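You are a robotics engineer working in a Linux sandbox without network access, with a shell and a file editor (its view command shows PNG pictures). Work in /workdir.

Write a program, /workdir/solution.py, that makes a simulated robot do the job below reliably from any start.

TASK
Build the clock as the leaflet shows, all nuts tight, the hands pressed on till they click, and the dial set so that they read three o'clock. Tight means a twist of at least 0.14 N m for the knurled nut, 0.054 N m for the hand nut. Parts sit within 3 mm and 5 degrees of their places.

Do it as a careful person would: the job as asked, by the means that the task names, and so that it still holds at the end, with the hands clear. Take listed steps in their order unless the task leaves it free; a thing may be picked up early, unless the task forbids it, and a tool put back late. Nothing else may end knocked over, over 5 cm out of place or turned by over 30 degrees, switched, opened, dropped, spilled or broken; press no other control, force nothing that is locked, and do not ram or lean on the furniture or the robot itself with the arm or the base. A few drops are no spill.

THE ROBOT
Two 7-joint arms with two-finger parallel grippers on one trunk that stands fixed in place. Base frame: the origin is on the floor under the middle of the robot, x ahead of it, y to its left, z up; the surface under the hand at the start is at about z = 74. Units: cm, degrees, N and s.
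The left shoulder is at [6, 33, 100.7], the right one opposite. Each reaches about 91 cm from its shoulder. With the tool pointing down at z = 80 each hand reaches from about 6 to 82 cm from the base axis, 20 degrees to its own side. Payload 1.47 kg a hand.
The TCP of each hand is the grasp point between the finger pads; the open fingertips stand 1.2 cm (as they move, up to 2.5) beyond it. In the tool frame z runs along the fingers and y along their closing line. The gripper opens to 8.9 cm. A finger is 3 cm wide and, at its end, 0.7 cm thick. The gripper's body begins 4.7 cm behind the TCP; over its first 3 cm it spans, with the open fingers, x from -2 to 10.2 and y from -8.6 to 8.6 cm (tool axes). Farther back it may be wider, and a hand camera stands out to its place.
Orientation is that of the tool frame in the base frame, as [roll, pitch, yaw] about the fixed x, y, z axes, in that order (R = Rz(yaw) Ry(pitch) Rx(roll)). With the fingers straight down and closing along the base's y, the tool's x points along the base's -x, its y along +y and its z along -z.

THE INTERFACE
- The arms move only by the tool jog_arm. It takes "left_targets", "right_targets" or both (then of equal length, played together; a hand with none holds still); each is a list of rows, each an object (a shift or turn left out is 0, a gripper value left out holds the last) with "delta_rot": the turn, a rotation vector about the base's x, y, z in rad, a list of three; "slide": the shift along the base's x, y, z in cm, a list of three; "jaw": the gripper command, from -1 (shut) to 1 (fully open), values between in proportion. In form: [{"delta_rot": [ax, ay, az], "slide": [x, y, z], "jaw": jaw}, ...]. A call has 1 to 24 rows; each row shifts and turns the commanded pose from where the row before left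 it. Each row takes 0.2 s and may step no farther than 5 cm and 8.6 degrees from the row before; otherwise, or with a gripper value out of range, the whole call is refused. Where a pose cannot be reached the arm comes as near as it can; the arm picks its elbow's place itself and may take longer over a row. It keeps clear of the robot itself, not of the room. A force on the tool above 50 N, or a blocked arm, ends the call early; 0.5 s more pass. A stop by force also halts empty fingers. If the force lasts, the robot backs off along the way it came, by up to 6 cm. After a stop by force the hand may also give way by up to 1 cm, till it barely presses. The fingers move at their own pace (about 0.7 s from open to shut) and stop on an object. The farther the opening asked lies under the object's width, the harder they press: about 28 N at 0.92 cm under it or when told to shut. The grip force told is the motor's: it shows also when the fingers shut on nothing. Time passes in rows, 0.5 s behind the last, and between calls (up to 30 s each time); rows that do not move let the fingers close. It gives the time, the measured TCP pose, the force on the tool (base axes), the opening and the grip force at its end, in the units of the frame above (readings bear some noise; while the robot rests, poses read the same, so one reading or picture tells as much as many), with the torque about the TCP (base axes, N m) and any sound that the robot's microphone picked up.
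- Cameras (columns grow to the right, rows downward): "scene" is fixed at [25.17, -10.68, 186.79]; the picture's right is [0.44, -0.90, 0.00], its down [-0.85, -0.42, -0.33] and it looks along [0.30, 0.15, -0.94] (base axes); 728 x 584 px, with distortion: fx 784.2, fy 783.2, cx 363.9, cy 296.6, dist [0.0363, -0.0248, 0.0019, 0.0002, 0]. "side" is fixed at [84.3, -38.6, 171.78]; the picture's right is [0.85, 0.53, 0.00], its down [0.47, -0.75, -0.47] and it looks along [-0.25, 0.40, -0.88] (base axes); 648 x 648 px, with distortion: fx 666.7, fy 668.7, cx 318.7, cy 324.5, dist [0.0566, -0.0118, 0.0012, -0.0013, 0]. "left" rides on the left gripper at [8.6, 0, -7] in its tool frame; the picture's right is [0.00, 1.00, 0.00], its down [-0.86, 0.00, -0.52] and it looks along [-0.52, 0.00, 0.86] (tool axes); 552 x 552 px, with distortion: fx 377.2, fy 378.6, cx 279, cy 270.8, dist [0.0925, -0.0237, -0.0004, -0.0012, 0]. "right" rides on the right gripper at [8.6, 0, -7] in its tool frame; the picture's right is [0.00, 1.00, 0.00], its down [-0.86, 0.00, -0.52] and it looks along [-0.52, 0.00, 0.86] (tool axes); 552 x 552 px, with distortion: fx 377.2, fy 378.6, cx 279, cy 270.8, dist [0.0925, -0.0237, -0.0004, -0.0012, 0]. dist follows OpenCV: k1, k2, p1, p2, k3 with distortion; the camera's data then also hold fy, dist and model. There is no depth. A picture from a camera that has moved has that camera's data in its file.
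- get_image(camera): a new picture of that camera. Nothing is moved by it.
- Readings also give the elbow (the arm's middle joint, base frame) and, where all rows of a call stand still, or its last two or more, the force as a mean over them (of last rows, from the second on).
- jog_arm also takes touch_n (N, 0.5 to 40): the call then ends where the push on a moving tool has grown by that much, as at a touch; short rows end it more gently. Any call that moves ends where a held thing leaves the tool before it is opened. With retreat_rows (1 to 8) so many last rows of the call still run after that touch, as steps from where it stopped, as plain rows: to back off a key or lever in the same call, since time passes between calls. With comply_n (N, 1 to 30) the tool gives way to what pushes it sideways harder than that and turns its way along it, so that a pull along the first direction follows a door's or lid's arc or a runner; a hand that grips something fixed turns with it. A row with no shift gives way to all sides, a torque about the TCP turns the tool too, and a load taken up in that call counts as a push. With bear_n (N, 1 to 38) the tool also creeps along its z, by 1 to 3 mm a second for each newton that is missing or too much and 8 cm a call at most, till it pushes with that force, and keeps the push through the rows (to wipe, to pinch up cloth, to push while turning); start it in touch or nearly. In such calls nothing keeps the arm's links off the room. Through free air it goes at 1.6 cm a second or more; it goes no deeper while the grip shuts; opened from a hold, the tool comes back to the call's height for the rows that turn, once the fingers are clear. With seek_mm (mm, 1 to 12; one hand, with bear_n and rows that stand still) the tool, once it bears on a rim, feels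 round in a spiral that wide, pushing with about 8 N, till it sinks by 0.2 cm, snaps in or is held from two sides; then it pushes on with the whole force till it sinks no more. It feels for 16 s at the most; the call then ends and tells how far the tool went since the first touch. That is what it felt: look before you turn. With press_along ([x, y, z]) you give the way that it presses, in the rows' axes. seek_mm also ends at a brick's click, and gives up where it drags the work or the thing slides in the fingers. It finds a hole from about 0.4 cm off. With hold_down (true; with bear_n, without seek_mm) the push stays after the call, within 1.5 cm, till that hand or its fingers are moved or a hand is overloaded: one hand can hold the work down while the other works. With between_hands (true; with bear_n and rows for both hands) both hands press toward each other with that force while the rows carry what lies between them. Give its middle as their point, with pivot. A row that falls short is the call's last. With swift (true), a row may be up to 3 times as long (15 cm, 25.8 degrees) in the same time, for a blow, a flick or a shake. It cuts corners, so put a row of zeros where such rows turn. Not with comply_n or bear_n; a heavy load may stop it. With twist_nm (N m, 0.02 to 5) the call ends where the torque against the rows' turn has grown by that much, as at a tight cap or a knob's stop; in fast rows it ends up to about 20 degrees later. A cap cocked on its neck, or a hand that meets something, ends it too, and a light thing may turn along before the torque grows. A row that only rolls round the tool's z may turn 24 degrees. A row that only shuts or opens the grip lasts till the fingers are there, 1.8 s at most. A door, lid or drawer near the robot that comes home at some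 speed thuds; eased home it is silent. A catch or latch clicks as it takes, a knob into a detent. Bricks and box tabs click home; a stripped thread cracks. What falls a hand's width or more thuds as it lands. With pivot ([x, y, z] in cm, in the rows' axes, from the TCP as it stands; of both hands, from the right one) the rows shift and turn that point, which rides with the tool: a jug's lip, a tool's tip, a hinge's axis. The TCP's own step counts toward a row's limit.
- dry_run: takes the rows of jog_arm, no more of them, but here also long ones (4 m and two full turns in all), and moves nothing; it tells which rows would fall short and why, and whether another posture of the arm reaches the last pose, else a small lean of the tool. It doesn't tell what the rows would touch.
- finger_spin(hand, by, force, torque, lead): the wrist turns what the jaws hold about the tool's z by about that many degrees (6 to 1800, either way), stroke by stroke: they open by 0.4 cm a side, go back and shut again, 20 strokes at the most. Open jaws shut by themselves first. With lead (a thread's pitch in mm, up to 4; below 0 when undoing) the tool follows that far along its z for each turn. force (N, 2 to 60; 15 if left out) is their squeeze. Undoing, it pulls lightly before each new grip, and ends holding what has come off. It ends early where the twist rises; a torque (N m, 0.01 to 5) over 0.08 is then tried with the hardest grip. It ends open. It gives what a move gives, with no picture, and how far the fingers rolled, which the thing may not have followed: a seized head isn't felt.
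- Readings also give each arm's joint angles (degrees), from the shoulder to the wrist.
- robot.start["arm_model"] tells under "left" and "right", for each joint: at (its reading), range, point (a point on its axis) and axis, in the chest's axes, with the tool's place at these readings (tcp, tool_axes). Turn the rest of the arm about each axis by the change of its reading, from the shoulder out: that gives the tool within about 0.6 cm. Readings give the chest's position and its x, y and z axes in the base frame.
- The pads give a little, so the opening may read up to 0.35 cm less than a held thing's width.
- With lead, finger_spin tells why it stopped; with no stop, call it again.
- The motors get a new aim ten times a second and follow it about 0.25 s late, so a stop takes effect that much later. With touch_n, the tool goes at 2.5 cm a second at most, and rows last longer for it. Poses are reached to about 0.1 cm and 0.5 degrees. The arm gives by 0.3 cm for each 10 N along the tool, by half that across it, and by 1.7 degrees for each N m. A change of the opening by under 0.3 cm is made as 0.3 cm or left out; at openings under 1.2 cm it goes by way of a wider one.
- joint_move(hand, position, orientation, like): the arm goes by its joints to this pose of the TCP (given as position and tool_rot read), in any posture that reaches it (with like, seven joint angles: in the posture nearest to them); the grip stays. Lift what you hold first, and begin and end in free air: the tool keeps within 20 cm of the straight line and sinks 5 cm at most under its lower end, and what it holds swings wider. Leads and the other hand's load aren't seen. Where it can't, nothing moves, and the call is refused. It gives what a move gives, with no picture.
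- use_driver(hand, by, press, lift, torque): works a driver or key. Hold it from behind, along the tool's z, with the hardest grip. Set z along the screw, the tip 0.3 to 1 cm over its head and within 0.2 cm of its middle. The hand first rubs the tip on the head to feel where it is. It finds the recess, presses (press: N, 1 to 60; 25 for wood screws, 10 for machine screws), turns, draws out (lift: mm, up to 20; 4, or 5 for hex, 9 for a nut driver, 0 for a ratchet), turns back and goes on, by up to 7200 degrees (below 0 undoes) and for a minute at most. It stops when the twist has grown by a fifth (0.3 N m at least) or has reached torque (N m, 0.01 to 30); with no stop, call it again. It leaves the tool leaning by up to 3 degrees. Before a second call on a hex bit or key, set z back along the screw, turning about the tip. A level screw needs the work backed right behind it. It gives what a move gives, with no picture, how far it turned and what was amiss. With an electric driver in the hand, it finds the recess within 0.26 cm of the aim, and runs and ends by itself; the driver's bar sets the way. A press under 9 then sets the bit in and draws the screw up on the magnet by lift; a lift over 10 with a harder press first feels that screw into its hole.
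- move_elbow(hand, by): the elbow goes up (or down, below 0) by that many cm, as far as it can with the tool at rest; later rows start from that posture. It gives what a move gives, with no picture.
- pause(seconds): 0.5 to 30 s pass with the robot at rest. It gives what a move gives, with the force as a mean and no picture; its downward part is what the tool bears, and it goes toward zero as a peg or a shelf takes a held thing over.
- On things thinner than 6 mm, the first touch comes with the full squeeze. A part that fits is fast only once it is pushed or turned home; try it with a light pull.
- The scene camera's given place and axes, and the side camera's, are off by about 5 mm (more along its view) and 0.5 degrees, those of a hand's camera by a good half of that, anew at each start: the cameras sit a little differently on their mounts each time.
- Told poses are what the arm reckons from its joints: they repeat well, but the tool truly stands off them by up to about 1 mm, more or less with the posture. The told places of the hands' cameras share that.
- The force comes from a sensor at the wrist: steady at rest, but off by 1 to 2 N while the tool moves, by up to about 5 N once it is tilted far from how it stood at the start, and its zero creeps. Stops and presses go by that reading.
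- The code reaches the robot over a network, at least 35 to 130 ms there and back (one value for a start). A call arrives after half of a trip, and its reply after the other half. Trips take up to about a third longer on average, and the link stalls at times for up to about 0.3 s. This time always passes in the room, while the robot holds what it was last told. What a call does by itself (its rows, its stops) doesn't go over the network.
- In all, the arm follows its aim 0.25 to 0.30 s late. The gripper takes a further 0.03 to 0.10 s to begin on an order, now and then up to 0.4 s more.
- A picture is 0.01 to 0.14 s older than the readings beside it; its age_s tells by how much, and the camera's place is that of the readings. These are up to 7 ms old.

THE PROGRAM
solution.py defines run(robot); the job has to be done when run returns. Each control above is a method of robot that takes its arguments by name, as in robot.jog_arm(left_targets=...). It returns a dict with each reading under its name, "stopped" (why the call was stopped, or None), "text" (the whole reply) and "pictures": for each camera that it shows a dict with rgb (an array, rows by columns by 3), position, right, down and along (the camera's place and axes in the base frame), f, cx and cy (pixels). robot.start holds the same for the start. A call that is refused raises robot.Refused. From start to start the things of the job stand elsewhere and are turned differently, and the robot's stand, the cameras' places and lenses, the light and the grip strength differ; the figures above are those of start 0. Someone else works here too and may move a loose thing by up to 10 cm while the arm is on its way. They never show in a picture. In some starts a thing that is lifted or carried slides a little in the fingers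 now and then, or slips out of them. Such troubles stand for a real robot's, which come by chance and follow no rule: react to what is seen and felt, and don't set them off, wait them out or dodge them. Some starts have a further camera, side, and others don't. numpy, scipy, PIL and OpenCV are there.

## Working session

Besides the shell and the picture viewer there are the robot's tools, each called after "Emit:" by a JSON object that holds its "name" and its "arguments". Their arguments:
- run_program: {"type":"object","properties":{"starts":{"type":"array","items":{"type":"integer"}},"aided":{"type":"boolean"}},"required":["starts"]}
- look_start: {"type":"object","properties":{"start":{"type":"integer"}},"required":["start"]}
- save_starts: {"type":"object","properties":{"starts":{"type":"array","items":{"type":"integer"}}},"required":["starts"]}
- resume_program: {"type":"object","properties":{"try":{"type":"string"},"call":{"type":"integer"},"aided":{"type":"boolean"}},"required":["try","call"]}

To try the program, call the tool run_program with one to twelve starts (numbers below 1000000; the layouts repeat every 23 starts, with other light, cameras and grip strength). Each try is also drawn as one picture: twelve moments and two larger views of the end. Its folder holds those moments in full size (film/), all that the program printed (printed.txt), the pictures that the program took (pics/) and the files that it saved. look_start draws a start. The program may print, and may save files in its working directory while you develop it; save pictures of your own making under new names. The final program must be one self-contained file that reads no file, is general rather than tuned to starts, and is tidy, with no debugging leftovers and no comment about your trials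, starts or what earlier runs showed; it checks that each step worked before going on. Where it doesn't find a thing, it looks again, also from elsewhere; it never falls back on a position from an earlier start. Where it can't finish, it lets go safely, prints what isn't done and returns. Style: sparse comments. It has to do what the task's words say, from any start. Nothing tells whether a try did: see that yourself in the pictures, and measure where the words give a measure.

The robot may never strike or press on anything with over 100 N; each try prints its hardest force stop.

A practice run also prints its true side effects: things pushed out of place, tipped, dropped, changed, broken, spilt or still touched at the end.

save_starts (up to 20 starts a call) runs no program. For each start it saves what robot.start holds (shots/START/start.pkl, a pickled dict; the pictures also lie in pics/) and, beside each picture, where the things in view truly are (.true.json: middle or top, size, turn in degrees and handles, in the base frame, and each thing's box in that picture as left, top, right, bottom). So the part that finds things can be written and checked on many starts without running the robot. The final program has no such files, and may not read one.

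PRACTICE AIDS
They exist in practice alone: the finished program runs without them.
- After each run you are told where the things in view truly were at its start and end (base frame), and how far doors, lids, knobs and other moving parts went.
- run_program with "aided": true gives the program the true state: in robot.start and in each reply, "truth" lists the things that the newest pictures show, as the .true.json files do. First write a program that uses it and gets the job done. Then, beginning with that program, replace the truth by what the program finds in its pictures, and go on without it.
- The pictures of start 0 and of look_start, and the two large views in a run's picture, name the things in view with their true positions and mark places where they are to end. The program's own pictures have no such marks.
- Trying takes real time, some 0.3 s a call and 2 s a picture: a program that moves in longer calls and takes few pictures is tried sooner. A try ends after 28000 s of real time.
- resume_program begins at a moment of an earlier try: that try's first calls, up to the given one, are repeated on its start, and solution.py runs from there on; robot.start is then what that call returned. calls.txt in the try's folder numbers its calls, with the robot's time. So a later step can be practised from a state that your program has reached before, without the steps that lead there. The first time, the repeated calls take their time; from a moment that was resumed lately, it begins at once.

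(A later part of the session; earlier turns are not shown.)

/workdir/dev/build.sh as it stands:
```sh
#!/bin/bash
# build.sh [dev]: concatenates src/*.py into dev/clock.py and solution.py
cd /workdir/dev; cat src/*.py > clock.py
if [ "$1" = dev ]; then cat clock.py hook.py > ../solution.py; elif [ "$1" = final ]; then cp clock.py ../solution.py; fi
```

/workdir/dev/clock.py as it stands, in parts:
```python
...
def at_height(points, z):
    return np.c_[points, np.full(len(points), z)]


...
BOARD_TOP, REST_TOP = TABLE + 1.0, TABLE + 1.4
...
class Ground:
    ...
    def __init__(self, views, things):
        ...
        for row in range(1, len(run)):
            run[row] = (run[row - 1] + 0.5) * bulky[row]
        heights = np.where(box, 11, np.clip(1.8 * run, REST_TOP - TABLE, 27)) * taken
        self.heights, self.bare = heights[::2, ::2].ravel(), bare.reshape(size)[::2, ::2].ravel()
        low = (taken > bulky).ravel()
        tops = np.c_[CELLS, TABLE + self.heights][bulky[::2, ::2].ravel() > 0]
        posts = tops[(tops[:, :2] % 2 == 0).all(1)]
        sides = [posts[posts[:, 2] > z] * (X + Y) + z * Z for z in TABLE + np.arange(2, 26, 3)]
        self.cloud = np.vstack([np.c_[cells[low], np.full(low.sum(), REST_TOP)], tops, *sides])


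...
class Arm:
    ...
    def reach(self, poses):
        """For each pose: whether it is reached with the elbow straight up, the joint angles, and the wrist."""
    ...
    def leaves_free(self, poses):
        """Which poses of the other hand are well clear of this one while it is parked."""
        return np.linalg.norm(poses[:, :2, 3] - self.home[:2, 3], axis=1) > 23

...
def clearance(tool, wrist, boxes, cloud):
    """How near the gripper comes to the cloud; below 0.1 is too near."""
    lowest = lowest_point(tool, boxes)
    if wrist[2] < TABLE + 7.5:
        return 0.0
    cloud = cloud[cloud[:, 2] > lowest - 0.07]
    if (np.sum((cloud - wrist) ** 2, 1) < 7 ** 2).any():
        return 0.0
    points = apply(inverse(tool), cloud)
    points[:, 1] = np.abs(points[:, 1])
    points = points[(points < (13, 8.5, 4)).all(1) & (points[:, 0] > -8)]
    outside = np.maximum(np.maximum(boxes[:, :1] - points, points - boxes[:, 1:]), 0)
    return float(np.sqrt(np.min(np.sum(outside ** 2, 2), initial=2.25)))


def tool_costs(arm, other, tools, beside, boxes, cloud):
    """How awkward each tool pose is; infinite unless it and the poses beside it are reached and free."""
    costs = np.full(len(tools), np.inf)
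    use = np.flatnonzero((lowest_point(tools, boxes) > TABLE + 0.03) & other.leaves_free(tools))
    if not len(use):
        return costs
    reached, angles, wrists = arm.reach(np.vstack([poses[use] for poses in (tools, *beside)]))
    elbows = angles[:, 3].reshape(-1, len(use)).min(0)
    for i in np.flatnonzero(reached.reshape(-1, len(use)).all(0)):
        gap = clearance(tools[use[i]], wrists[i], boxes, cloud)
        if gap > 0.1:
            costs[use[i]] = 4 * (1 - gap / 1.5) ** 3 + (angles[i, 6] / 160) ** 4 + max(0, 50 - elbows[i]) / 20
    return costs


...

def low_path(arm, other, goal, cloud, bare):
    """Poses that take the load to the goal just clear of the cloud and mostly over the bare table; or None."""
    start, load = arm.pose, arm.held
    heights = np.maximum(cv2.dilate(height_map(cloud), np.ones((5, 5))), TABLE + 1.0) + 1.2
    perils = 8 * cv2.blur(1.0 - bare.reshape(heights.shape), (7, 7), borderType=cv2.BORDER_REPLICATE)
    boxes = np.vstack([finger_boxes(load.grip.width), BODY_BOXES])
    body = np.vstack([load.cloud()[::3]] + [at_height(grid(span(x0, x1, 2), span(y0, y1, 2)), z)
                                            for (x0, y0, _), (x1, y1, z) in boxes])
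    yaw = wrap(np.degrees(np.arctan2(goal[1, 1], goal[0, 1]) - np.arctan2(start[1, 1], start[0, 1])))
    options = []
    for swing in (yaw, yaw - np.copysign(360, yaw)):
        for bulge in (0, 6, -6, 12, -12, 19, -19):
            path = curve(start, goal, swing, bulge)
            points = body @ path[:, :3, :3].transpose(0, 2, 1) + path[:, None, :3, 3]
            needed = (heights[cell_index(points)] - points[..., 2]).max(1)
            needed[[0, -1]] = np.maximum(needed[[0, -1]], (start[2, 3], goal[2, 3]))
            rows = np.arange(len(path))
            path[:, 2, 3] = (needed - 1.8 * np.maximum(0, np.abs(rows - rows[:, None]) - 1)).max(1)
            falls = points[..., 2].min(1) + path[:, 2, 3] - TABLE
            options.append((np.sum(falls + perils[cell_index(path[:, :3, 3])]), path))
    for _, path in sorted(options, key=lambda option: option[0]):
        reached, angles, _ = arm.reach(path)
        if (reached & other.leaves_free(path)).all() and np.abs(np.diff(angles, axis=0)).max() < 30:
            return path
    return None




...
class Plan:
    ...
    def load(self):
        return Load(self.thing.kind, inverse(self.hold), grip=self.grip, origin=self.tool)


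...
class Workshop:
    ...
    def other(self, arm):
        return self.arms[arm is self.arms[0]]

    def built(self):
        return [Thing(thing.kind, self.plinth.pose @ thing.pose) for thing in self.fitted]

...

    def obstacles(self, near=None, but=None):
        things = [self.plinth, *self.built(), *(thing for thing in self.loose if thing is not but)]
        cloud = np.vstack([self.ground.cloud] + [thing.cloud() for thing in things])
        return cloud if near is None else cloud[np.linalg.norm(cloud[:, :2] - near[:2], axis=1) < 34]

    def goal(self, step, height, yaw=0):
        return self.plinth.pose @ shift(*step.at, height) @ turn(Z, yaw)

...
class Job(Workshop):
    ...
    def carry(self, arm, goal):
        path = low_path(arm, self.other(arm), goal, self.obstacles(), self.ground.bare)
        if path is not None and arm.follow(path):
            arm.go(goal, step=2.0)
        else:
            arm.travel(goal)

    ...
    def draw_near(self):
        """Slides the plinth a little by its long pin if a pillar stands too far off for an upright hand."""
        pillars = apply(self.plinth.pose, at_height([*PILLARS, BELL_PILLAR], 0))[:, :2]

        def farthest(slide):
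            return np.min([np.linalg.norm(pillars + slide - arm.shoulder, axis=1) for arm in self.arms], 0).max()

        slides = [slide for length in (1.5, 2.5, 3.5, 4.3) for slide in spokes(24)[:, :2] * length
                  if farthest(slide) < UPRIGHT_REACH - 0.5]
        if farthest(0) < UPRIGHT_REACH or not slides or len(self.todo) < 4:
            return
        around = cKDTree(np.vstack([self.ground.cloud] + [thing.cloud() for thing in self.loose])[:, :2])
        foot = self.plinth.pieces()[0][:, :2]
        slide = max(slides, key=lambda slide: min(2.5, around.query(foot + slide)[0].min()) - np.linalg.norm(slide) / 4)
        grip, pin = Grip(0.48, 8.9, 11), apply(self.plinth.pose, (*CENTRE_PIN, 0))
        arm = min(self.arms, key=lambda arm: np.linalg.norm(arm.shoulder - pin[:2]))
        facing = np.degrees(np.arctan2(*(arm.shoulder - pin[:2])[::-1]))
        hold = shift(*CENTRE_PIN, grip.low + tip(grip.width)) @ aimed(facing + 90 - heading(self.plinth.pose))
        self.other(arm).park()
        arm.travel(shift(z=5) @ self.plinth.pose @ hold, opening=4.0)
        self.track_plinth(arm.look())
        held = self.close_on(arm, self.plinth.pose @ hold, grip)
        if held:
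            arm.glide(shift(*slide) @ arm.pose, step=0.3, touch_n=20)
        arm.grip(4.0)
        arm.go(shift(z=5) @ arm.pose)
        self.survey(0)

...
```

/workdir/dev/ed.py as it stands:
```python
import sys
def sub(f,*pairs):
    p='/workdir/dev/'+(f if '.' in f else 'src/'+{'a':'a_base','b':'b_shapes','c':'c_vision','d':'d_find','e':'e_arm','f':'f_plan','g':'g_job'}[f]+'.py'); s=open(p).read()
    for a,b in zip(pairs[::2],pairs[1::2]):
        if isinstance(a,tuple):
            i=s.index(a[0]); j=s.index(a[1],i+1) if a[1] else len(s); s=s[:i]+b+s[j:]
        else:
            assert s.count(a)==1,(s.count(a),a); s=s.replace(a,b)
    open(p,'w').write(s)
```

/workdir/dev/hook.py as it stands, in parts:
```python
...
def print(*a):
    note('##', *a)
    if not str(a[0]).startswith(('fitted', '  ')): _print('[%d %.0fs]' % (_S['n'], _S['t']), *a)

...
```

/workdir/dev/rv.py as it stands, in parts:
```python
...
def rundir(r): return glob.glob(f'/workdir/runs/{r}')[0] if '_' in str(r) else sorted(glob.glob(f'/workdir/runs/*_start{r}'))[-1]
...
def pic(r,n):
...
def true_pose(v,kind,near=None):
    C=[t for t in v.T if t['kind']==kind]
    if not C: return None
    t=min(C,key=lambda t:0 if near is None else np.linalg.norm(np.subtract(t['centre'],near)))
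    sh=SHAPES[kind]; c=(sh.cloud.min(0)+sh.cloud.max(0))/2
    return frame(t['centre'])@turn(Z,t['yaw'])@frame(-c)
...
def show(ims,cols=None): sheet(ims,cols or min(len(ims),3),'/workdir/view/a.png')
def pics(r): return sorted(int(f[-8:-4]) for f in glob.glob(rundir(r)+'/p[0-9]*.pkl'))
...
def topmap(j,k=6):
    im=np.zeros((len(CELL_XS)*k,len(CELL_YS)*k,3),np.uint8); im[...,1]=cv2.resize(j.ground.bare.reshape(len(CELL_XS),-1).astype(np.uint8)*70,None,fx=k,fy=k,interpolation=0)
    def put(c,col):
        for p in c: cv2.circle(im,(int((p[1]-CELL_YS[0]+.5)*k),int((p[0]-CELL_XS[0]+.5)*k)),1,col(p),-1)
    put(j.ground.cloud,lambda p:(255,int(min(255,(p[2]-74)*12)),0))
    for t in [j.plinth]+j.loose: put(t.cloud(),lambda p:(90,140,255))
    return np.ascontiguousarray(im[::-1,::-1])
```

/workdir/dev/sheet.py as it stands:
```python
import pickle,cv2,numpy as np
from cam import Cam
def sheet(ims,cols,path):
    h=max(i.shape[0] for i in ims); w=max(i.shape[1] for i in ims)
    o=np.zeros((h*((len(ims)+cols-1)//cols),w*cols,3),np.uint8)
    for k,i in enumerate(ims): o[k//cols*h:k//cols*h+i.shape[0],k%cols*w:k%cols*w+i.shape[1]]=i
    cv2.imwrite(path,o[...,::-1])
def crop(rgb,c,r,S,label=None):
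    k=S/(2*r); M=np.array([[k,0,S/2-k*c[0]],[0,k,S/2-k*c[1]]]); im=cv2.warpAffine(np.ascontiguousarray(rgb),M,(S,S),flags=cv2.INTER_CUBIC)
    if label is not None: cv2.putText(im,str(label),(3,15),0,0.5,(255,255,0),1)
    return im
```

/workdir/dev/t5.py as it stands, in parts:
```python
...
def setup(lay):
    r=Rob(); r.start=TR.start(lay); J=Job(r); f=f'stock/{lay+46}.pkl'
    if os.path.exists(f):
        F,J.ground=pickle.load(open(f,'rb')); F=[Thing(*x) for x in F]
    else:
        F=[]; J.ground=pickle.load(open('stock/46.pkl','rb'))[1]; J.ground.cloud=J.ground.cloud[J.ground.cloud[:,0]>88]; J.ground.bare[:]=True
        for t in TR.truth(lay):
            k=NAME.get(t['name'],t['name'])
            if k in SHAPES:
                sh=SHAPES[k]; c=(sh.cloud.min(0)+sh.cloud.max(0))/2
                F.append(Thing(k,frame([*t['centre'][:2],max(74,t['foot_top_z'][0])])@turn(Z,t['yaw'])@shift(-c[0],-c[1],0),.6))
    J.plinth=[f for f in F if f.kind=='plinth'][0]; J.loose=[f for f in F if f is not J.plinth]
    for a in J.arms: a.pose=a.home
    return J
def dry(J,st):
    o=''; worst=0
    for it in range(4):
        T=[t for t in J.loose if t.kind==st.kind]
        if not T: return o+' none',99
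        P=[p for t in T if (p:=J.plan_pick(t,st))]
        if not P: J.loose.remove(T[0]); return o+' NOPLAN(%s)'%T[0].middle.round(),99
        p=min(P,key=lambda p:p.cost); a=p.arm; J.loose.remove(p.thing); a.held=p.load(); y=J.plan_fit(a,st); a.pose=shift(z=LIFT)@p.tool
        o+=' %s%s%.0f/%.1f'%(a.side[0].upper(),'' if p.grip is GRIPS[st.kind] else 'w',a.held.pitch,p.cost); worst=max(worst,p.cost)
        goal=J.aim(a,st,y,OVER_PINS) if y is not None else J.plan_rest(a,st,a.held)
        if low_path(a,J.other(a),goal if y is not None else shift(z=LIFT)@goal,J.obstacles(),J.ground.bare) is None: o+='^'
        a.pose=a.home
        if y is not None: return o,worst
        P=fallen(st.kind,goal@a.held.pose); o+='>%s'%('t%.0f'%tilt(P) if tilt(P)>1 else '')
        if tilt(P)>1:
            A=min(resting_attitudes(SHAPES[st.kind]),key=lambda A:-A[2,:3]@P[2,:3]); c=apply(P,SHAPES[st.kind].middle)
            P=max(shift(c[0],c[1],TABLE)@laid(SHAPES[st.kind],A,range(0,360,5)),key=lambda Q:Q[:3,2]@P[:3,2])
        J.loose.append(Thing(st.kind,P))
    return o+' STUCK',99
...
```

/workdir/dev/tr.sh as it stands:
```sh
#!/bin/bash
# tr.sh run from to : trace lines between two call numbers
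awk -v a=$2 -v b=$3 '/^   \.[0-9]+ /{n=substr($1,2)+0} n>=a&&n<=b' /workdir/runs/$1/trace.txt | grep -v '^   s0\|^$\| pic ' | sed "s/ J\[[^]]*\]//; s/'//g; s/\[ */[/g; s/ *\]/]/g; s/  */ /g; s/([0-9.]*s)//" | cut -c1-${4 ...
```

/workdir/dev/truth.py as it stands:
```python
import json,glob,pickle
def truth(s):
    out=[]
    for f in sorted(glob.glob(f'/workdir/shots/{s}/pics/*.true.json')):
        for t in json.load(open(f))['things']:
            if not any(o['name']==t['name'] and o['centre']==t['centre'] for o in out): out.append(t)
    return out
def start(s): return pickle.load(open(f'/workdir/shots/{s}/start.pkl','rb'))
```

```bash
cd /workdir/dev; python - <<'E'
from ed import sub
sub('f',
"    points = points[(points < (13, 8.5, 4)).all(1) & (points[:, 0] > -8)]\n","    points = points[((points < boxes.max((0, 1)) + 1.5) & (points > boxes.min((0, 1)) - 1.5)).all(1)]\n",
"""            costs[use[i]] = 4 * (1 - gap / 1.5) ** 3 + (angles[i, 6] / 160) ** 4 + max(0, 50 - elbows[i]) / 20
""","""            posture = (angles[i, 6] / 160) ** 4 + max(0, 50 - elbows[i]) / 20 + np.interp(angles[i, 5], (10, 30), (2.5, 0))
            costs[use[i]] = 4 * (1 - gap / 1.5) ** 3 + posture
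""",
'def low_path(arm, other, goal, cloud, bare):\n    """Poses that take the load to the goal just clear of the cloud and mostly over the bare table; or None."""',
'def low_path(arm, other, goal, cloud, ground):\n    """Poses that take the load to the goal just over the cloud, round bulky things and mostly over the bare table."""',
"1.0 - bare.reshape(heights.shape)","1.0 - ground.bare.reshape(heights.shape)",
("    for _, path in sorted(options","    return None"),
'''    boxes = np.vstack([boxes, [[load.cloud().min(0), load.cloud().max(0)]]])
    boxes[-1, 1, 1] = np.abs(boxes[-1, :, 1]).max()
    for _, path in sorted(options, key=lambda option: option[0]):
        reached, angles, wrists = arm.reach(path)
        if ((reached & other.leaves_free(path)).all() and np.abs(np.diff(angles, axis=0)).max() < 30
                and all(clearance(tool, wrist, boxes, ground.bulky) > 0.3 for tool, wrist in zip(path[2:-2], wrists[2:]))):
            return path
''')
sub('d',"""        self.cloud = np.vstack([np.c_[cells[low], np.full(low.sum(), REST_TOP)], tops, *sides])
""","""        self.low, self.bulky = at_height(cells[low], REST_TOP), np.vstack([tops, *sides])
""")
sub('g',("    def obstacles(","    def goal("),'''    def clutter(self, but=None):
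        things = [self.plinth, *self.built(), *(thing for thing in self.loose if thing is not but)]
        return np.vstack([self.ground.low] + [thing.cloud() for thing in things])

    def obstacles(self, near=None, but=None):
        cloud = np.vstack([self.ground.bulky, self.clutter(but)])
        return cloud if near is None else cloud[np.linalg.norm(cloud[:, :2] - near[:2], axis=1) < 34]

''',"goal, self.obstacles(), self.ground.bare)","goal, self.clutter(), self.ground)",
"np.vstack([self.ground.cloud] + [thing.cloud() for thing in self.loose])","np.vstack([self.ground.low, self.ground.bulky] + [thing.cloud() for thing in self.loose])")
sub('t5.py',"J.obstacles(),J.ground.bare)","J.clutter(),J.ground)","    J.plinth=[f for","    if hasattr(J.ground,'cloud'): c=J.ground.cloud; J.ground.low=c[c[:,2]<=REST_TOP]; J.ground.bulky=c[c[:,2]>REST_TOP]\n    J.plinth=[f for",
"J.ground.cloud=J.ground.cloud[J.ground.cloud[:,0]>88];","c=getattr(J.ground,'cloud',None); c=J.ground.bulky if c is None else c; J.ground.cloud=c[c[:,0]>88];")
sub('rv.py',"put(j.ground.cloud,","put(np.vstack([j.ground.low,j.ground.bulky]),")
E
./build.sh; OMP_NUM_THREADS=1 python t11.py
```

```text
   left [90. 32. 80.] 40 [ -3.  76.   0.  39.  36.  36. -56.] -> [ 39. -15.  80.] 40 [ 69.  39.   0.  95. -46.  62. 127.]
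      sw60 ............................ [ 5.  5.  0. 11. 73.  7. 72.] True
      sw-300 ...........xxxxxxxxxxxxxxxxxxxxxxxxx............... [  3.   7.   0.  12.   3.   8. 355.] True
(' Rw70/11.7> R0/0.3', np.float64(11.732699115340143))
(' Rw80/13.2> R0/0.3', np.float64(13.207585152327814))
(' Lw70/12.1> R0/0.5', np.float64(12.099927042133))
(' Lw90/14.6> R0/1.2', np.float64(14.607230170086623))
   right [ 69. -34.  80.] 0 [  -1.   43.    0.   84.   -0.   53. -118.] -> [38.  0. 80.] 62 [ 70.  29.   0. 122. -67.  70. 150.]
      sw-148 ............................. [  7.   5.   0.  24. 153.  43. 157.] True
      sw212 ............xxxxx..................... [  3.   1.   0.   3.   3.   3. 356.] True
(' Rw90/14.3^> R0/0.8', np.float64(14.281278137984945))
(' Lw-90/28.6> R0/1.1', np.float64(28.628331736860503))
```

```bash
cd /workdir/dev; echo '{}' > cfg.json; ./build.sh dev; rm -rf ../runs/007_* ../runs/014_start{48,51,52,58}
```

```text
(no output)
```

Emit:
{"name": "run_program", "arguments": {"starts": [57,60,47,53], "aided": true}}

```text
start 57: the program ran to its end; ended at 1408 s after 521 calls; force stops 0; side effects: none; picture: runs/017_start57/film.png
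truly, at the start (base frame, cm): clock plinth middle [63.8, -4.0, 79.7], turned 178.0 degrees; spring barrel middle [40.1, 4.6, 76.1], turned 163.0 degrees; centre wheel middle [76.9, 45.4, 76.1], turned -71.0 degrees; copper wheel middle [62.8, 11.6, 75.7], turned -157.0 degrees; escape wheel middle [61.5, 19.7, 77.1], turned -176.0 degrees; clock anchor middle [77.6, 10.4, 76.1], turned -103.0 degrees; front plate middle [61.3, -37.2, 75.7], turned 46.0 degrees; chapter ring middle [73.5, -23.8, 75.5], turned -86.0 degrees; clock bell middle [89.9, 31.8, 74.9], turned -61.0 degrees; knurled nut middle [52.1, 7.9, 74.6], turned -48.0 degrees; knurled nut middle [45.8, -7.3, 74.6], turned -104.0 degrees; hour hand middle [78.5, 30.7, 74.5], turned -165.0 degrees; minute hand middle [40.9, 14.7, 74.5], turned 146.0 degrees; hand nut middle [56.7, -15.1, 74.5], turned 172.0 degrees; knurled nut middle [62.1, -42.7, 74.6], turned -156.0 degrees; plate rest middle [60.2, -26.5, 74.7], turned -72.0 degrees
truly, at the end (base frame, cm): clock plinth middle [60.8, -5.0, 79.7], turned -177.0 degrees; spring barrel middle [64.2, -3.3, 78.6], turned 127.0 degrees; centre wheel middle [60.7, -3.5, 78.6], turned -120.0 degrees; copper wheel middle [58.4, -1.6, 78.6], turned 9.0 degrees; escape wheel middle [55.9, -2.8, 78.6], turned -123.0 degrees; clock anchor middle [56.1, -5.4, 78.6], turned -177.0 degrees; front plate middle [60.7, -3.5, 81.6], turned 3.0 degrees; chapter ring middle [60.7, -3.5, 82.1], turned -177.0 degrees; clock bell middle [69.8, -9.0, 79.5], turned 72.0 degrees; knurled nut middle [52.9, -3.9, 81.8], turned -101.0 degrees; knurled nut middle [69.8, -9.0, 81.0], turned -173.0 degrees; hour hand middle [59.1, -3.6, 83.0], turned -177.0 degrees; minute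 hand middle [60.9, -5.9, 84.0], turned -175.0 degrees; hand nut middle [60.7, -3.5, 85.1], turned 178.0 degrees; knurled nut middle [68.5, -3.1, 81.8], turned -25.0 degrees; plate rest middle [60.2, -26.5, 74.7], turned -72.0 degrees
truly, parts that move: casket lid turns from 0 (shut) to 100 (open) degrees: -0 at the start, -0 to -0 on the way, -0 at the end
[521 1408s] the clock is built
calls 521 pics 117 sim 1408s cpu 100s mem 323MB

start 60: the program ran to its end; ended at 654 s after 402 calls; force stops 0; side effects: clock anchor is still touched; picture: runs/017_start60/film.png
truly, at the start (base frame, cm): clock plinth middle [55.8, -0.9, 79.7], turned -107.0 degrees; spring barrel middle [83.5, 30.2, 76.1], turned 16.0 degrees; centre wheel middle [69.3, 18.0, 76.1], turned -161.0 degrees; copper wheel middle [29.3, 11.5, 76.1], turned -178.0 degrees; escape wheel middle [40.2, 8.3, 76.1], turned 110.0 degrees; clock anchor middle [76.6, 31.5, 75.1], turned -164.0 degrees; front plate middle [38.1, -35.3, 75.7], turned 170.0 degrees; chapter ring middle [62.7, -29.9, 75.5], turned -103.0 degrees; clock bell middle [69.7, 41.5, 74.9], turned 129.0 degrees; knurled nut middle [71.0, 29.3, 74.6], turned -123.0 degrees; knurled nut middle [68.5, -19.4, 74.6], turned -164.0 degrees; hour hand middle [70.6, 11.9, 74.5], turned -82.0 degrees; minute hand middle [75.2, 34.0, 74.5], turned 101.0 degrees; hand nut middle [71.1, -4.9, 74.5], turned 105.0 degrees; knurled nut middle [43.1, -42.5, 74.6], turned -45.0 degrees; wheel board middle [56.1, 31.0, 75.2], turned -90.0 degrees
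truly, at the end (base frame, cm): clock plinth middle [55.8, -0.9, 79.7], turned -107.0 degrees; spring barrel middle [55.3, 2.9, 78.6], turned 158.0 degrees; centre wheel middle [54.4, -0.5, 78.6], turned -68.0 degrees; copper wheel middle [51.8, -2.0, 78.6], turned -40.0 degrees; escape wheel middle [52.1, -4.7, 78.6], turned 173.0 degrees; clock anchor middle [24.9, -7.1, 79.5], turned -122.0 degrees; front plate middle [38.1, -35.3, 75.7], turned 170.0 degrees; chapter ring middle [62.7, -29.9, 75.5], turned -103.0 degrees; clock bell middle [69.7, 41.5, 74.9], turned 129.0 degrees; knurled nut middle [71.0, 29.3, 74.6], turned -123.0 degrees; knurled nut middle [68.5, -19.4, 74.6], turned -164.0 degrees; hour hand middle [70.6, 11.9, 74.5], turned -82.0 degrees; minute hand middle [75.2, 34.0, 74.5], turned 101.0 degrees; hand nut middle [71.1, -4.9, 74.5], turned 105.0 degrees; knurled nut middle [43.1, -42.5, 74.6], turned -45.0 degrees; plate rest middle [47.1, -28.7, 74.7], turned -113.0 degrees
truly, parts that move: casket lid turns from 0 (shut) to 100 (open) degrees: -0 at the start, -0 to -0 on the way, -0 at the end
[105 177s] setback: the fingers missed the copper wheel
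[246 417s] setback: the anchor is not where it was seen
[283 481s] setback: the fingers missed the anchor
[334 570s] setback: the anchor is not where it was seen
[377 639s] setback: the left arm refused a move: it found no way there; nothing moved
[379 641s] setback: the left arm refused a move: it found no way there; nothing moved
[381 643s] setback: the left arm refused a move: it found no way there; nothing moved
[383 645s] setback: the left arm refused a move: it found no way there; nothing moved
[385 646s] setback: the left arm refused a move: it found no way there; nothing moved
[387 648s] setback: the left arm refused a move: it found no way there; nothing moved
[389 650s] setback: the left arm refused a move: it found no way there; nothing moved
[391 652s] setback: the left arm refused a move: it found no way there; nothing moved
[393 654s] setback: the left arm refused a move: it found no way there; nothing moved
[393 654s] not done: anchor, front plate, knurled nut, knurled nut, bell, knurled nut, chapter ring, hour hand, minute hand, hand nut
calls 393 pics 108 sim 654s cpu 96s mem 336MB

start 47: the program ran to its end; ended at 1359 s after 515 calls; force stops 0; side effects: none; picture: runs/017_start47/film.png
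truly, at the start (base frame, cm): clock plinth middle [62.6, 3.5, 79.7], turned -90.0 degrees; spring barrel middle [64.6, 53.2, 76.1], turned -164.0 degrees; centre wheel middle [48.7, 11.7, 76.1], turned 92.0 degrees; copper wheel middle [76.8, 35.7, 76.1], turned -27.0 degrees; escape wheel middle [76.2, 12.9, 76.1], turned -38.0 degrees; clock anchor middle [50.4, -11.9, 76.1], turned 93.0 degrees; front plate middle [52.5, -42.1, 74.8], turned 143.0 degrees; chapter ring middle [68.5, -29.6, 75.5], turned -109.0 degrees; clock bell middle [44.2, 38.4, 75.4], turned -144.0 degrees; knurled nut middle [48.3, -3.5, 74.6], turned 8.0 degrees; knurled nut middle [78.3, -41.3, 74.6], turned 34.0 degrees; hour hand middle [76.3, 22.1, 74.5], turned -157.0 degrees; minute hand middle [46.3, 39.2, 74.5], turned -115.0 degrees; hand nut middle [75.8, -0.7, 74.5], turned 96.0 degrees; knurled nut middle [54.8, -38.1, 74.6], turned 64.0 degrees; wheel board middle [61.1, 31.0, 75.2], turned -90.0 degrees
truly, at the end (base frame, cm): clock plinth middle [62.4, 3.4, 79.7], turned -91.0 degrees; spring barrel middle [61.0, 6.9, 78.6], turned 114.0 degrees; centre wheel middle [60.9, 3.4, 78.6], turned -168.0 degrees; copper wheel middle [58.8, 1.2, 78.6], turned 52.0 degrees; escape wheel middle [59.9, -1.3, 78.6], turned -89.0 degrees; clock anchor middle [62.4, -1.3, 78.6], turned -91.0 degrees; front plate middle [60.9, 3.5, 81.6], turned 88.0 degrees; chapter ring middle [60.8, 3.4, 82.1], turned -92.0 degrees; clock bell middle [67.1, 12.1, 79.5], turned 136.0 degrees; knurled nut middle [60.7, -4.4, 81.8], turned 13.0 degrees; knurled nut middle [67.0, 12.1, 81.0], turned 83.0 degrees; hour hand middle [60.8, 1.8, 83.0], turned -92.0 degrees; minute hand middle [63.3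, 3.4, 84.0], turned -91.0 degrees; hand nut middle [60.9, 3.4, 85.1], turned 166.0 degrees; knurled nut middle [61.0, 11.2, 81.8], turned -25.0 degrees; wheel board middle [61.1, 31.0, 75.2], turned -90.0 degrees
truly, parts that move: casket lid turns from 0 (shut) to 100 (open) degrees: -0 at the start, -0 to -0 on the way, -0 at the end
[368 1009s] setback: no minute hand is to be seen
[403 1056s] setback: the minute hand is not where it was seen
[515 1358s] the clock is built
calls 515 pics 127 sim 1358s cpu 53s mem 332MB

start 53: the program ran to its end; ended at 933 s after 393 calls; force stops 0; side effects: clock nut1 is still touched; picture: runs/017_start53/film.png
truly, at the start (base frame, cm): clock plinth middle [65.1, -11.1, 79.7], turned -63.0 degrees; spring barrel middle [61.5, 15.2, 77.1], turned 0.0 degrees; centre wheel middle [78.0, 19.0, 76.1], turned 174.0 degrees; copper wheel middle [56.0, 33.4, 76.1], turned 136.0 degrees; escape wheel middle [65.1, 29.3, 76.1], turned 123.0 degrees; clock anchor middle [75.6, 28.7, 76.1], turned 176.0 degrees; front plate middle [45.7, -35.2, 75.6], turned -15.0 degrees; chapter ring middle [68.6, -40.0, 75.5], turned -104.0 degrees; clock bell middle [47.6, 1.9, 74.9], turned 0.0 degrees; knurled nut middle [90.3, 18.1, 74.6], turned -101.0 degrees; knurled nut middle [50.0, -22.4, 74.6], turned -30.0 degrees; hour hand middle [77.2, 34.4, 74.5], turned 137.0 degrees; minute hand middle [37.1, 14.2, 74.5], turned 3.0 degrees; hand nut middle [76.9, -28.5, 74.5], turned -116.0 degrees; knurled nut middle [84.5, -40.4, 74.6], turned 2.0 degrees; plate rest middle [53.3, -38.1, 74.7], turned -76.0 degrees
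truly, at the end (base frame, cm): clock plinth middle [64.9, -11.2, 79.7], turned -63.0 degrees; spring barrel middle [62.0, -8.7, 78.6], turned -23.0 degrees; centre wheel middle [63.6, -11.8, 78.6], turned -77.0 degrees; copper wheel middle [62.8, -14.7, 78.6], turned 153.0 degrees; escape wheel middle [64.9, -16.4, 78.6], turned 41.0 degrees; clock anchor middle [67.2, -15.2, 78.6], turned -64.0 degrees; front plate middle [63.6, -11.8, 81.6], turned 117.0 degrees; chapter ring middle [68.6, -40.0, 75.5], turned -104.0 degrees; clock bell middle [64.9, -1.2, 79.5], turned -63.0 degrees; knurled nut middle [70.0, 21.5, 94.8], turned -102.0 degrees; knurled nut middle [67.2, -18.8, 81.8], turned -5.0 degrees; hour hand middle [77.2, 34.4, 74.5], turned 137.0 degrees; minute hand middle [37.1, 14.2, 74.5], turned 3.0 degrees; hand nut middle [76.9, -28.5, 74.5], turned -116.0 degrees; knurled nut middle [60.0, -4.9, 81.8], turned 179.0 degrees; wheel board middle [61.1, 16.0, 75.2], turned -90.0 degrees
truly, parts that move: casket lid turns from 0 (shut) to 100 (open) degrees: -0 at the start, -0 to -0 on the way, -0 at the end
[57 95s] setback: the centre wheel is not where it was seen
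[381 929s] setback: the left arm refused a move: it found no way there; nothing moved
[381 929s] setback: the left arm refused a move: it found no way there; nothing moved
[381 929s] setback: the left arm refused a move: it found no way there; nothing moved
[381 929s] setback: the left arm refused a move: it found no way there; nothing moved
[381 929s] setback: the left arm refused a move: it found no way there; nothing moved
[381 929s] setback: the left arm refused a move: it found no way there; nothing moved
[381 929s] setback: the left arm refused a move: it found no way there; nothing moved
[381 929s] setback: the left arm refused a move: it found no way there; nothing moved
[381 929s] setback: the left arm refused a move: it found no way there; nothing moved
[381 929s] setback: the left arm refused a move: it found no way there; nothing moved
[381 929s] setback: the left arm refused a move: it found no way there; nothing moved
[381 929s] setback: the left arm refused a move: it found no way there; nothing moved
[381 929s] not done: knurled nut, chapter ring, hour hand, minute hand, hand nut
calls 381 pics 96 sim 929s cpu 47s mem 318MB
```

```bash
cd /workdir/dev; awk '/^   \.[0-9]+ /{n=substr($1,2)+0} n>=372&&n<=381' ../runs/017_start53/trace.txt | cut -c1-150 | head -24; echo; ./tr.sh 017_start60 96 106 150; echo; grep -n "^plan_pick\|^track(\|^## \|^gauge\|low_path" ../runs/017_start60/trace.txt | tail -42 | head -33 | cut -d: -f2- | sed 's/([0-9.]*s)//' | cut -c1-130;  awk '/^   \.[0-9]+ /{n=substr($1,2)+0} n>=368&&n<=380' ../runs/017_start60/trace.txt | cut -c1-150 | head -24
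```

```text
   .372 914s jog_a l15  p[82.65 25.83 82.33] F[ 0.5  0.6 -1.1] w8.89 J[-4, 54, 4, 76, 87, 38, -118]  
   .373 pic left
track(0.0s): True s0.69 knurled nut at [90.34 18.2  74.  ] y0 t0 | err [0.04 0.1  0.  ] y0.0 true tilt 0 foot 74.0
   .374 917s jog_a l5  p[86.51 21.98 79.17] F[ 0.5  0.4 -1.4] w3.67 J[0, 67, 3, 59, 84, 35, -110]  
   .375 pic left
track(0.0s): True s0.67 knurled nut at [90.36 18.2  74.  ] y0 t0 | err [0.06 0.1  0.  ] y0.0 true tilt 0 foot 74.0
   .376 918s jog_a l2  p[87.23 21.24 78.54] F[ 0.6  0.4 -1.4] w3.67 J[1, 70, 3, 55, 83, 35, -108]  
   .377 921s jog_a l8 {'touch_n': 7} p[89.35 19.06 76.76] F[ 0.4  0.5 -1.2] w3.67 J[4, 82, 0, 37, 78, 36, -98]  
   .378 922s jog_a l1  p[89.35 19.07 76.77] F[ 0.4  0.7 -1. ] w2.16 J[4, 82, 0, 37, 78, 36, -98]  
   .379 pic left
gauge(0.0s): s0.61 inhand [-1.81  0.01  2.57] lean 60.0 knurled nut at [90.34 18.17 73.95] y-0 t0 | err [ 0.05  0.07 -0.05] y0.0 true tilt 0 foot 74.0
   .380 924s jog_a l6  p[89.35 19.1  79.8 ] F[ 0.7  0.4 -1.5] w2.16 J[4, 76, 0, 42, 77, 36, -98]  
low_path: None
   .381 929s jog_a l20  p[69.07 22.42 96.95] F[ 0.8  0.7 -1.5] w2.16 J[2, 15, 0, 114, 91, 37, -116]  
   .refused joint_move it found no way there; nothing moved
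## setback: the left arm refused a move: it found no way there; nothing moved
low_path: None
   .refused joint_move it found no way there; nothing moved
## setback: the left arm refused a move: it found no way there; nothing moved
low_path: None
   .refused joint_move it found no way there; nothing moved
## setback: the left arm refused a move: it found no way there; nothing moved
low_path: None
   .refused joint_move it found no way there; nothing moved

 .96 163s jog_a l6 p[54.33 -0.34 96.98] F[-0.2 0. 0.1] w4.56 
 .97 166s joint l0 p[38.19 42.98 99.56] F[0. 0.4 0.] w4.53 
 .98 169s joint r0 p[29.43 11.32 96.99] F[0.2 -0.5 0.] w8.87 
 .99 171s jog_a r6 p[29.48 11.34 90.27] F[-0.1 -0.1 0.2] w8.87 
track: True s0.54 copper wheel at [29.2 11.6 74.] y0 t0 | err [-0.1 0.1 0.] y0.0 true tilt 0 foot 74.0
 .101 172s jog_a r5 p[29.29 11.53 83.79] F[-0.1 -0.1 0.] w2.67 
track: True s0.57 copper wheel at [29.21 11.58 74.] y0 t0 | err [-0.09 0.08 0.] y0.0 true tilt 0 foot 74.0
 .103 174s jog_a r2 p[29.3 11.61 82.79] F[-0.4 0.3 -0.1] w2.67 HEARD thud
 .104 176s jog_a r9 {touch_n: 7} p[29.33 11.56 79.35] F[-0.2 0.1 0.2] w2.67 
 .105 177s jog_a r1 p[29.33 11.56 79.35] F[-0.1 0. 0.1] w0.00 
## setback: the fingers missed the copper wheel
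 .106 178s jog_a r1 p[29.33 11.56 79.35] F[-0.2 0.2 0.2] w0.99 

plan_pick: cost 3.8 right direct True w1.2 pitch 0 lean 38
track: False s0.75 copper wheel at [34.97 -1.88 74.69] y160 t58 | err [0.18 0.14 0.21] y0.0 true tilt 59 foot 72.9
plan_pick: cost 9.0 right direct False w1.2 pitch 50 lean 8
track: True s0.72 copper wheel at [34.96 -1.97 74.68] y159 t57 | err [0.15 0.04 0.23] y0.0 true tilt 59 foot 72.9
track: True s0.76 copper wheel at [34.95 -1.99 74.69] y160 t58 | err [0.15 0.03 0.21] y0.0 true tilt 59 foot 72.9
plan_pick: cost 2.4 right direct True w1.2 pitch 0 lean 0
track: True s0.47 copper wheel at [36.03 -2.94 74.  ] y-65 t0 | err [-0.07  0.05  0.  ] y0.0 true tilt 0 foot 74.0
track: True s0.52 copper wheel at [36.   -2.98 74.  ] y-65 t0 | err [-0.1   0.02  0.  ] y0.0 true tilt 0 foot 74.0
gauge: s0.58 inhand [0.04 0.   5.26] lean 0.0 copper wheel at [36.03 -2.91 74.01] y-65 t0 | err [-0.08  0.08  0.01] y0.0 true tilt
## fitted the copper wheel
plan_pick: cost 2.5 right direct True w1.2 pitch 0 lean 0
track: True s0.57 escape wheel at [40.12  8.35 74.  ] y0 t0 | err [-0.08  0.05  0.  ] y0.0 true tilt 0 foot 74.0
track: True s0.54 escape wheel at [40.09  8.33 74.  ] y0 t0 | err [-0.11  0.03  0.  ] y0.0 true tilt 0 foot 74.0
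gauge: s0.53 inhand [-0.03 -0.01  5.61] lean 0.0 escape wheel at [40.11  8.3  74.04] y-0 t0 | err [-0.08  0.    0.04] y0.0 true ti
## fitted the escape wheel
plan_pick: cost 28.6 left direct False w1.2 pitch -90 lean 1
track: True s0.44 anchor at [76.14 33.48 74.61] y-160 t84 | err [0.12 0.02 0.16] y3.6 true tilt 86 foot 73.8
track: True s0.46 anchor at [76.12 33.46 74.61] y-161 t85 | err [ 0.11 -0.    0.14] y3.2 true tilt 86 foot 73.8
plan_pick: cost 5.4 right direct True w1.2 pitch 0 lean 48
## setback: the anchor is not where it was seen
plan_pick: cost 12.2 right direct False w1.2 pitch 70 lean 12
track: True s0.53 anchor at [36.87 -7.34 74.73] y33 t89 | err [-0.14  0.03  0.12] y-0.2 true tilt 86 foot 73.8
track: True s0.53 anchor at [36.88 -7.33 74.69] y33 t88 | err [-0.14  0.02  0.11] y-0.1 true tilt 86 foot 73.8
## setback: the fingers missed the anchor
plan_pick: cost 13.0 right direct False w1.2 pitch 70 lean 14
track: True s0.44 anchor at [37.01 -7.38 74.94] y32 t93 | err [-0.06 -0.01  0.18] y-1.1 true tilt 86 foot 73.8
track: True s0.48 anchor at [36.95 -7.42 74.9 ] y33 t92 | err [-0.09 -0.05  0.17] y0.0 true tilt 86 foot 73.8
plan_pick: cost 2.5 right direct True w1.2 pitch 0 lean 0
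## setback: the anchor is not where it was seen
plan_pick: cost 13.1 left direct False w0.5 pitch 70 lean 52
track: True s0.49 anchor at [40.69  7.56 74.79] y-145 t90 | err [-0.02 -0.16  0.14] y3.8 true tilt 86 foot 73.8
track: True s0.49 anchor at [40.87  7.67 74.61] y-148 t86 | err [ 0.02 -0.11  0.1 ] y0.7 true tilt 86 foot 73.8
## setback: the left arm refused a move: it found no way there; nothing moved
   .368 627s jog_a l5  p[38.32 -0.1  79.34] F[-1.5  1.8  1.3] w1.95 J[67, 39, -1, 103, -43, 82, 44]  
   .369 pic left
track(0.0s): True s0.49 anchor at [40.87  7.67 74.61] y-148 t86 | err [ 0.02 -0.11  0.1 ] y0.7 true tilt 86 foot 73.8
   .370 628s jog_a l3  p[38.22  1.08 78.79] F[-1.   1.6  1.2] w1.95 J[68, 34, -2, 111, -48, 76, 49]  
   .371 631s jog_a l8 {'touch_n': 7} p[39.91  3.21 76.89] F[-3.8  0.5  5.6] w1.92 J[66, 35, -3, 114, -50, 71, 50]  
   .372 632s jog_a l1  p[39.99  3.38 76.78] F[-1.1  1.4  1. ] w0.53 J[66, 35, -3, 114, -50, 71, 50]  
   .373 pic left
   .374 634s jog_a l6  p[40.03  3.38 79.87] F[-1.3  1.5  0.3] w0.47 J[65, 31, -3, 115, -50, 74, 48]  
   .375 637s jog_a l13  p[19.41 -4.19 80.95] F[-0.7  1.4 -0.7] w0.47 J[82, 18, 7, 127, -42, 68, 113]  
   .376 638s jog_a l12  p[22.66 -8.69 80.78] F[-1.3  1.3 -0.2] w0.47 J[86, 28, 4, 116, -49, 74, 130]  
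   .377 639s jog_a l10  p[22.71 -8.66 81.74] F[-1.3  0.8  0. ] w0.47 J[86, 27, 4, 116, -49, 74, 129]  
   .refused joint_move it found no way there; nothing moved
## setback: the left arm refused a move: it found no way there; nothing moved
   .378 640s jog_a l8  p[22.7  -8.68 81.72] F[-1.1  1.  -0.2] w0.47 J[86, 27, 4, 116, -49, 74, 129]  
   .379 641s jog_a l10  p[22.7  -8.68 81.73] F[-1.2  0.9  0. ] w0.47 J[86, 27, 4, 116, -49, 74, 129]  
   .refused joint_move it found no way there; nothing moved
## setback: the left arm refused a move: it found no way there; nothing moved
   .380 642s jog_a l8  p[22.7  -8.68 81.73] F[-1.1  1.2  0. ] w0.47 J[86, 27, 4, 116, -49, 74, 129]  
```

```bash
cd /workdir/dev; ./tr.sh 017_start60 274 286 150; ./tr.sh 017_start60 318 335 150; ls ../runs/017_start60/film | tail -3; python - <<'E'
from rv import *
r='017_start60'
N=pics(r); print([n for n in N if 270<n<336])
ims=[]
for n in (280,320,322): 
    n=min(N,key=lambda k:abs(k-n)); ims.append(cv2.resize(pic(r,n).rgb,(400,400)))
f=sorted(glob.glob(rundir(r)+'/film/*'))[-1]; ims.append(cv2.resize(cv2.imread(f)[...,::-1],(400,400)))
show(ims,4)
E
```

```text
 .274 453s joint r0 p[69.19 -46.94 99.53] F[-0.6 -0.2 0.2] w8.87 
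 .276 456s joint r0 p[38.26 -47.03 99.56] F[0. 0.2 0.2] w8.87 
survey: 
=== anchor (call 276, 456s, cpu 62)
plan_pick: cost 12.2 right direct False w1.2 pitch 70 lean 12
 .277 473s joint r0 p[33.07 -0.87 96.99] F[-0.3 -0.1 -0.1] w8.87 
 .278 475s jog_a r7 p[33.08 -0.94 87.71] F[-0.1 0.1 0.1] w8.87 
track: True s0.53 anchor at [36.87 -7.34 74.73] y33 t89 | err [-0.14 0.03 0.12] y-0.2 true tilt 86 foot 73.8
 .280 477s jog_a r5 p[33.68 -1.3 80.76] F[0.1 0. 0.] w2.67 
track: True s0.53 anchor at [36.88 -7.33 74.69] y33 t88 | err [-0.14 0.02 0.11] y-0.1 true tilt 86 foot 73.8
 .282 478s jog_a r2 p[33.74 -1.66 79.88] F[0.2 0.2 0.3] w2.67 
 .283 481s jog_a r8 {touch_n: 7} p[34.18 -2.45 76.97] F[-0.6 -0.5 1.6] w2.67 STOP stopped in row 8 (right hand): the force on the tool changed by as m
## setback: the fingers missed the anchor
 .284 482s jog_a r1 p[34.18 -2.46 76.96] F[-0.1 0.2 0.1] w3.63 
 .285 484s jog_a r6 p[33.88 -1.57 79.79] F[0.1 0.2 0.2] w3.69 
 .286 486s jog_a r11 p[33.85 -1.6 96.97] F[0.2 0. 0.1] w3.69 
track: True s0.48 anchor at [36.95 -7.42 74.9] y33 t92 | err [-0.09 -0.05 0.17] y0.0 true tilt 86 foot 73.8
 .319 538s jog_a r2 p[36.04 -5.63 80.43] F[0. 0. 0.2] w2.67 
 .320 540s jog_a r9 {touch_n: 7} p[36.72 -6.75 77.17] F[0. 0.1 0.1] w2.67 
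 .321 541s jog_a r1 p[36.71 -6.76 77.17] F[-0.1 0. 0.2] w1.15 
 .323 543s jog_a r6 p[36.64 -6.75 80.13] F[0.1 0.1 -0.4] w1.15 
 .324 548s jog_a r18 p[20.8 6.27 79.12] F[-0.5 0.2 -0.3] w1.15 
 .325 552s jog_a r18 p[40.89 7.82 80.16] F[0.4 -0.1 0.1] w1.15 
 .326 554s jog_a r2 p[40.9 7.82 80.16] F[0.5 0. 0.1] w1.15 
 .327 555s jog_a r4 {touch_n: 5} p[40.95 7.82 78.52] F[0.4 0. -0.1] w1.15 
 .328 557s jog_a r9 {touch_n: 4} p[40.93 7.8 77.1] F[0.7 -0.2 0.1] w1.15 
 .329 558s jog_a r1 p[40.93 7.81 77.11] F[0.8 -0.1 0.4] w2.67 
 .330 560s jog_a r5 p[39.52 10.21 78.18] F[0.7 -0.1 0.2] w2.67 
plan_pick: cost 2.5 right direct True w1.2 pitch 0 lean 0
 .331 563s jog_a r11 p[39.53 10.28 96.91] F[0.7 -0.1 0.3] w2.67 
 .332 568s joint r0 p[42.06 5.88 96.99] F[-0.3 0.2 0.1] w2.67 
 .333 570s jog_a r5 p[42.06 5.87 90.55] F[-0.2 0.2 0.2] w8.87 
## setback: the anchor is not where it was seen
 .335 571s jog_a r1 p[42.05 5.88 90.59] F[-0.1 0.1 0.1] w8.87 
09_427s.png
10_533s.png
11_654s.png
[271, 273, 275, 279, 281, 289, 291, 293, 295, 297, 299, 302, 304, 306, 308, 310, 312, 316, 318, 322, 334]
```

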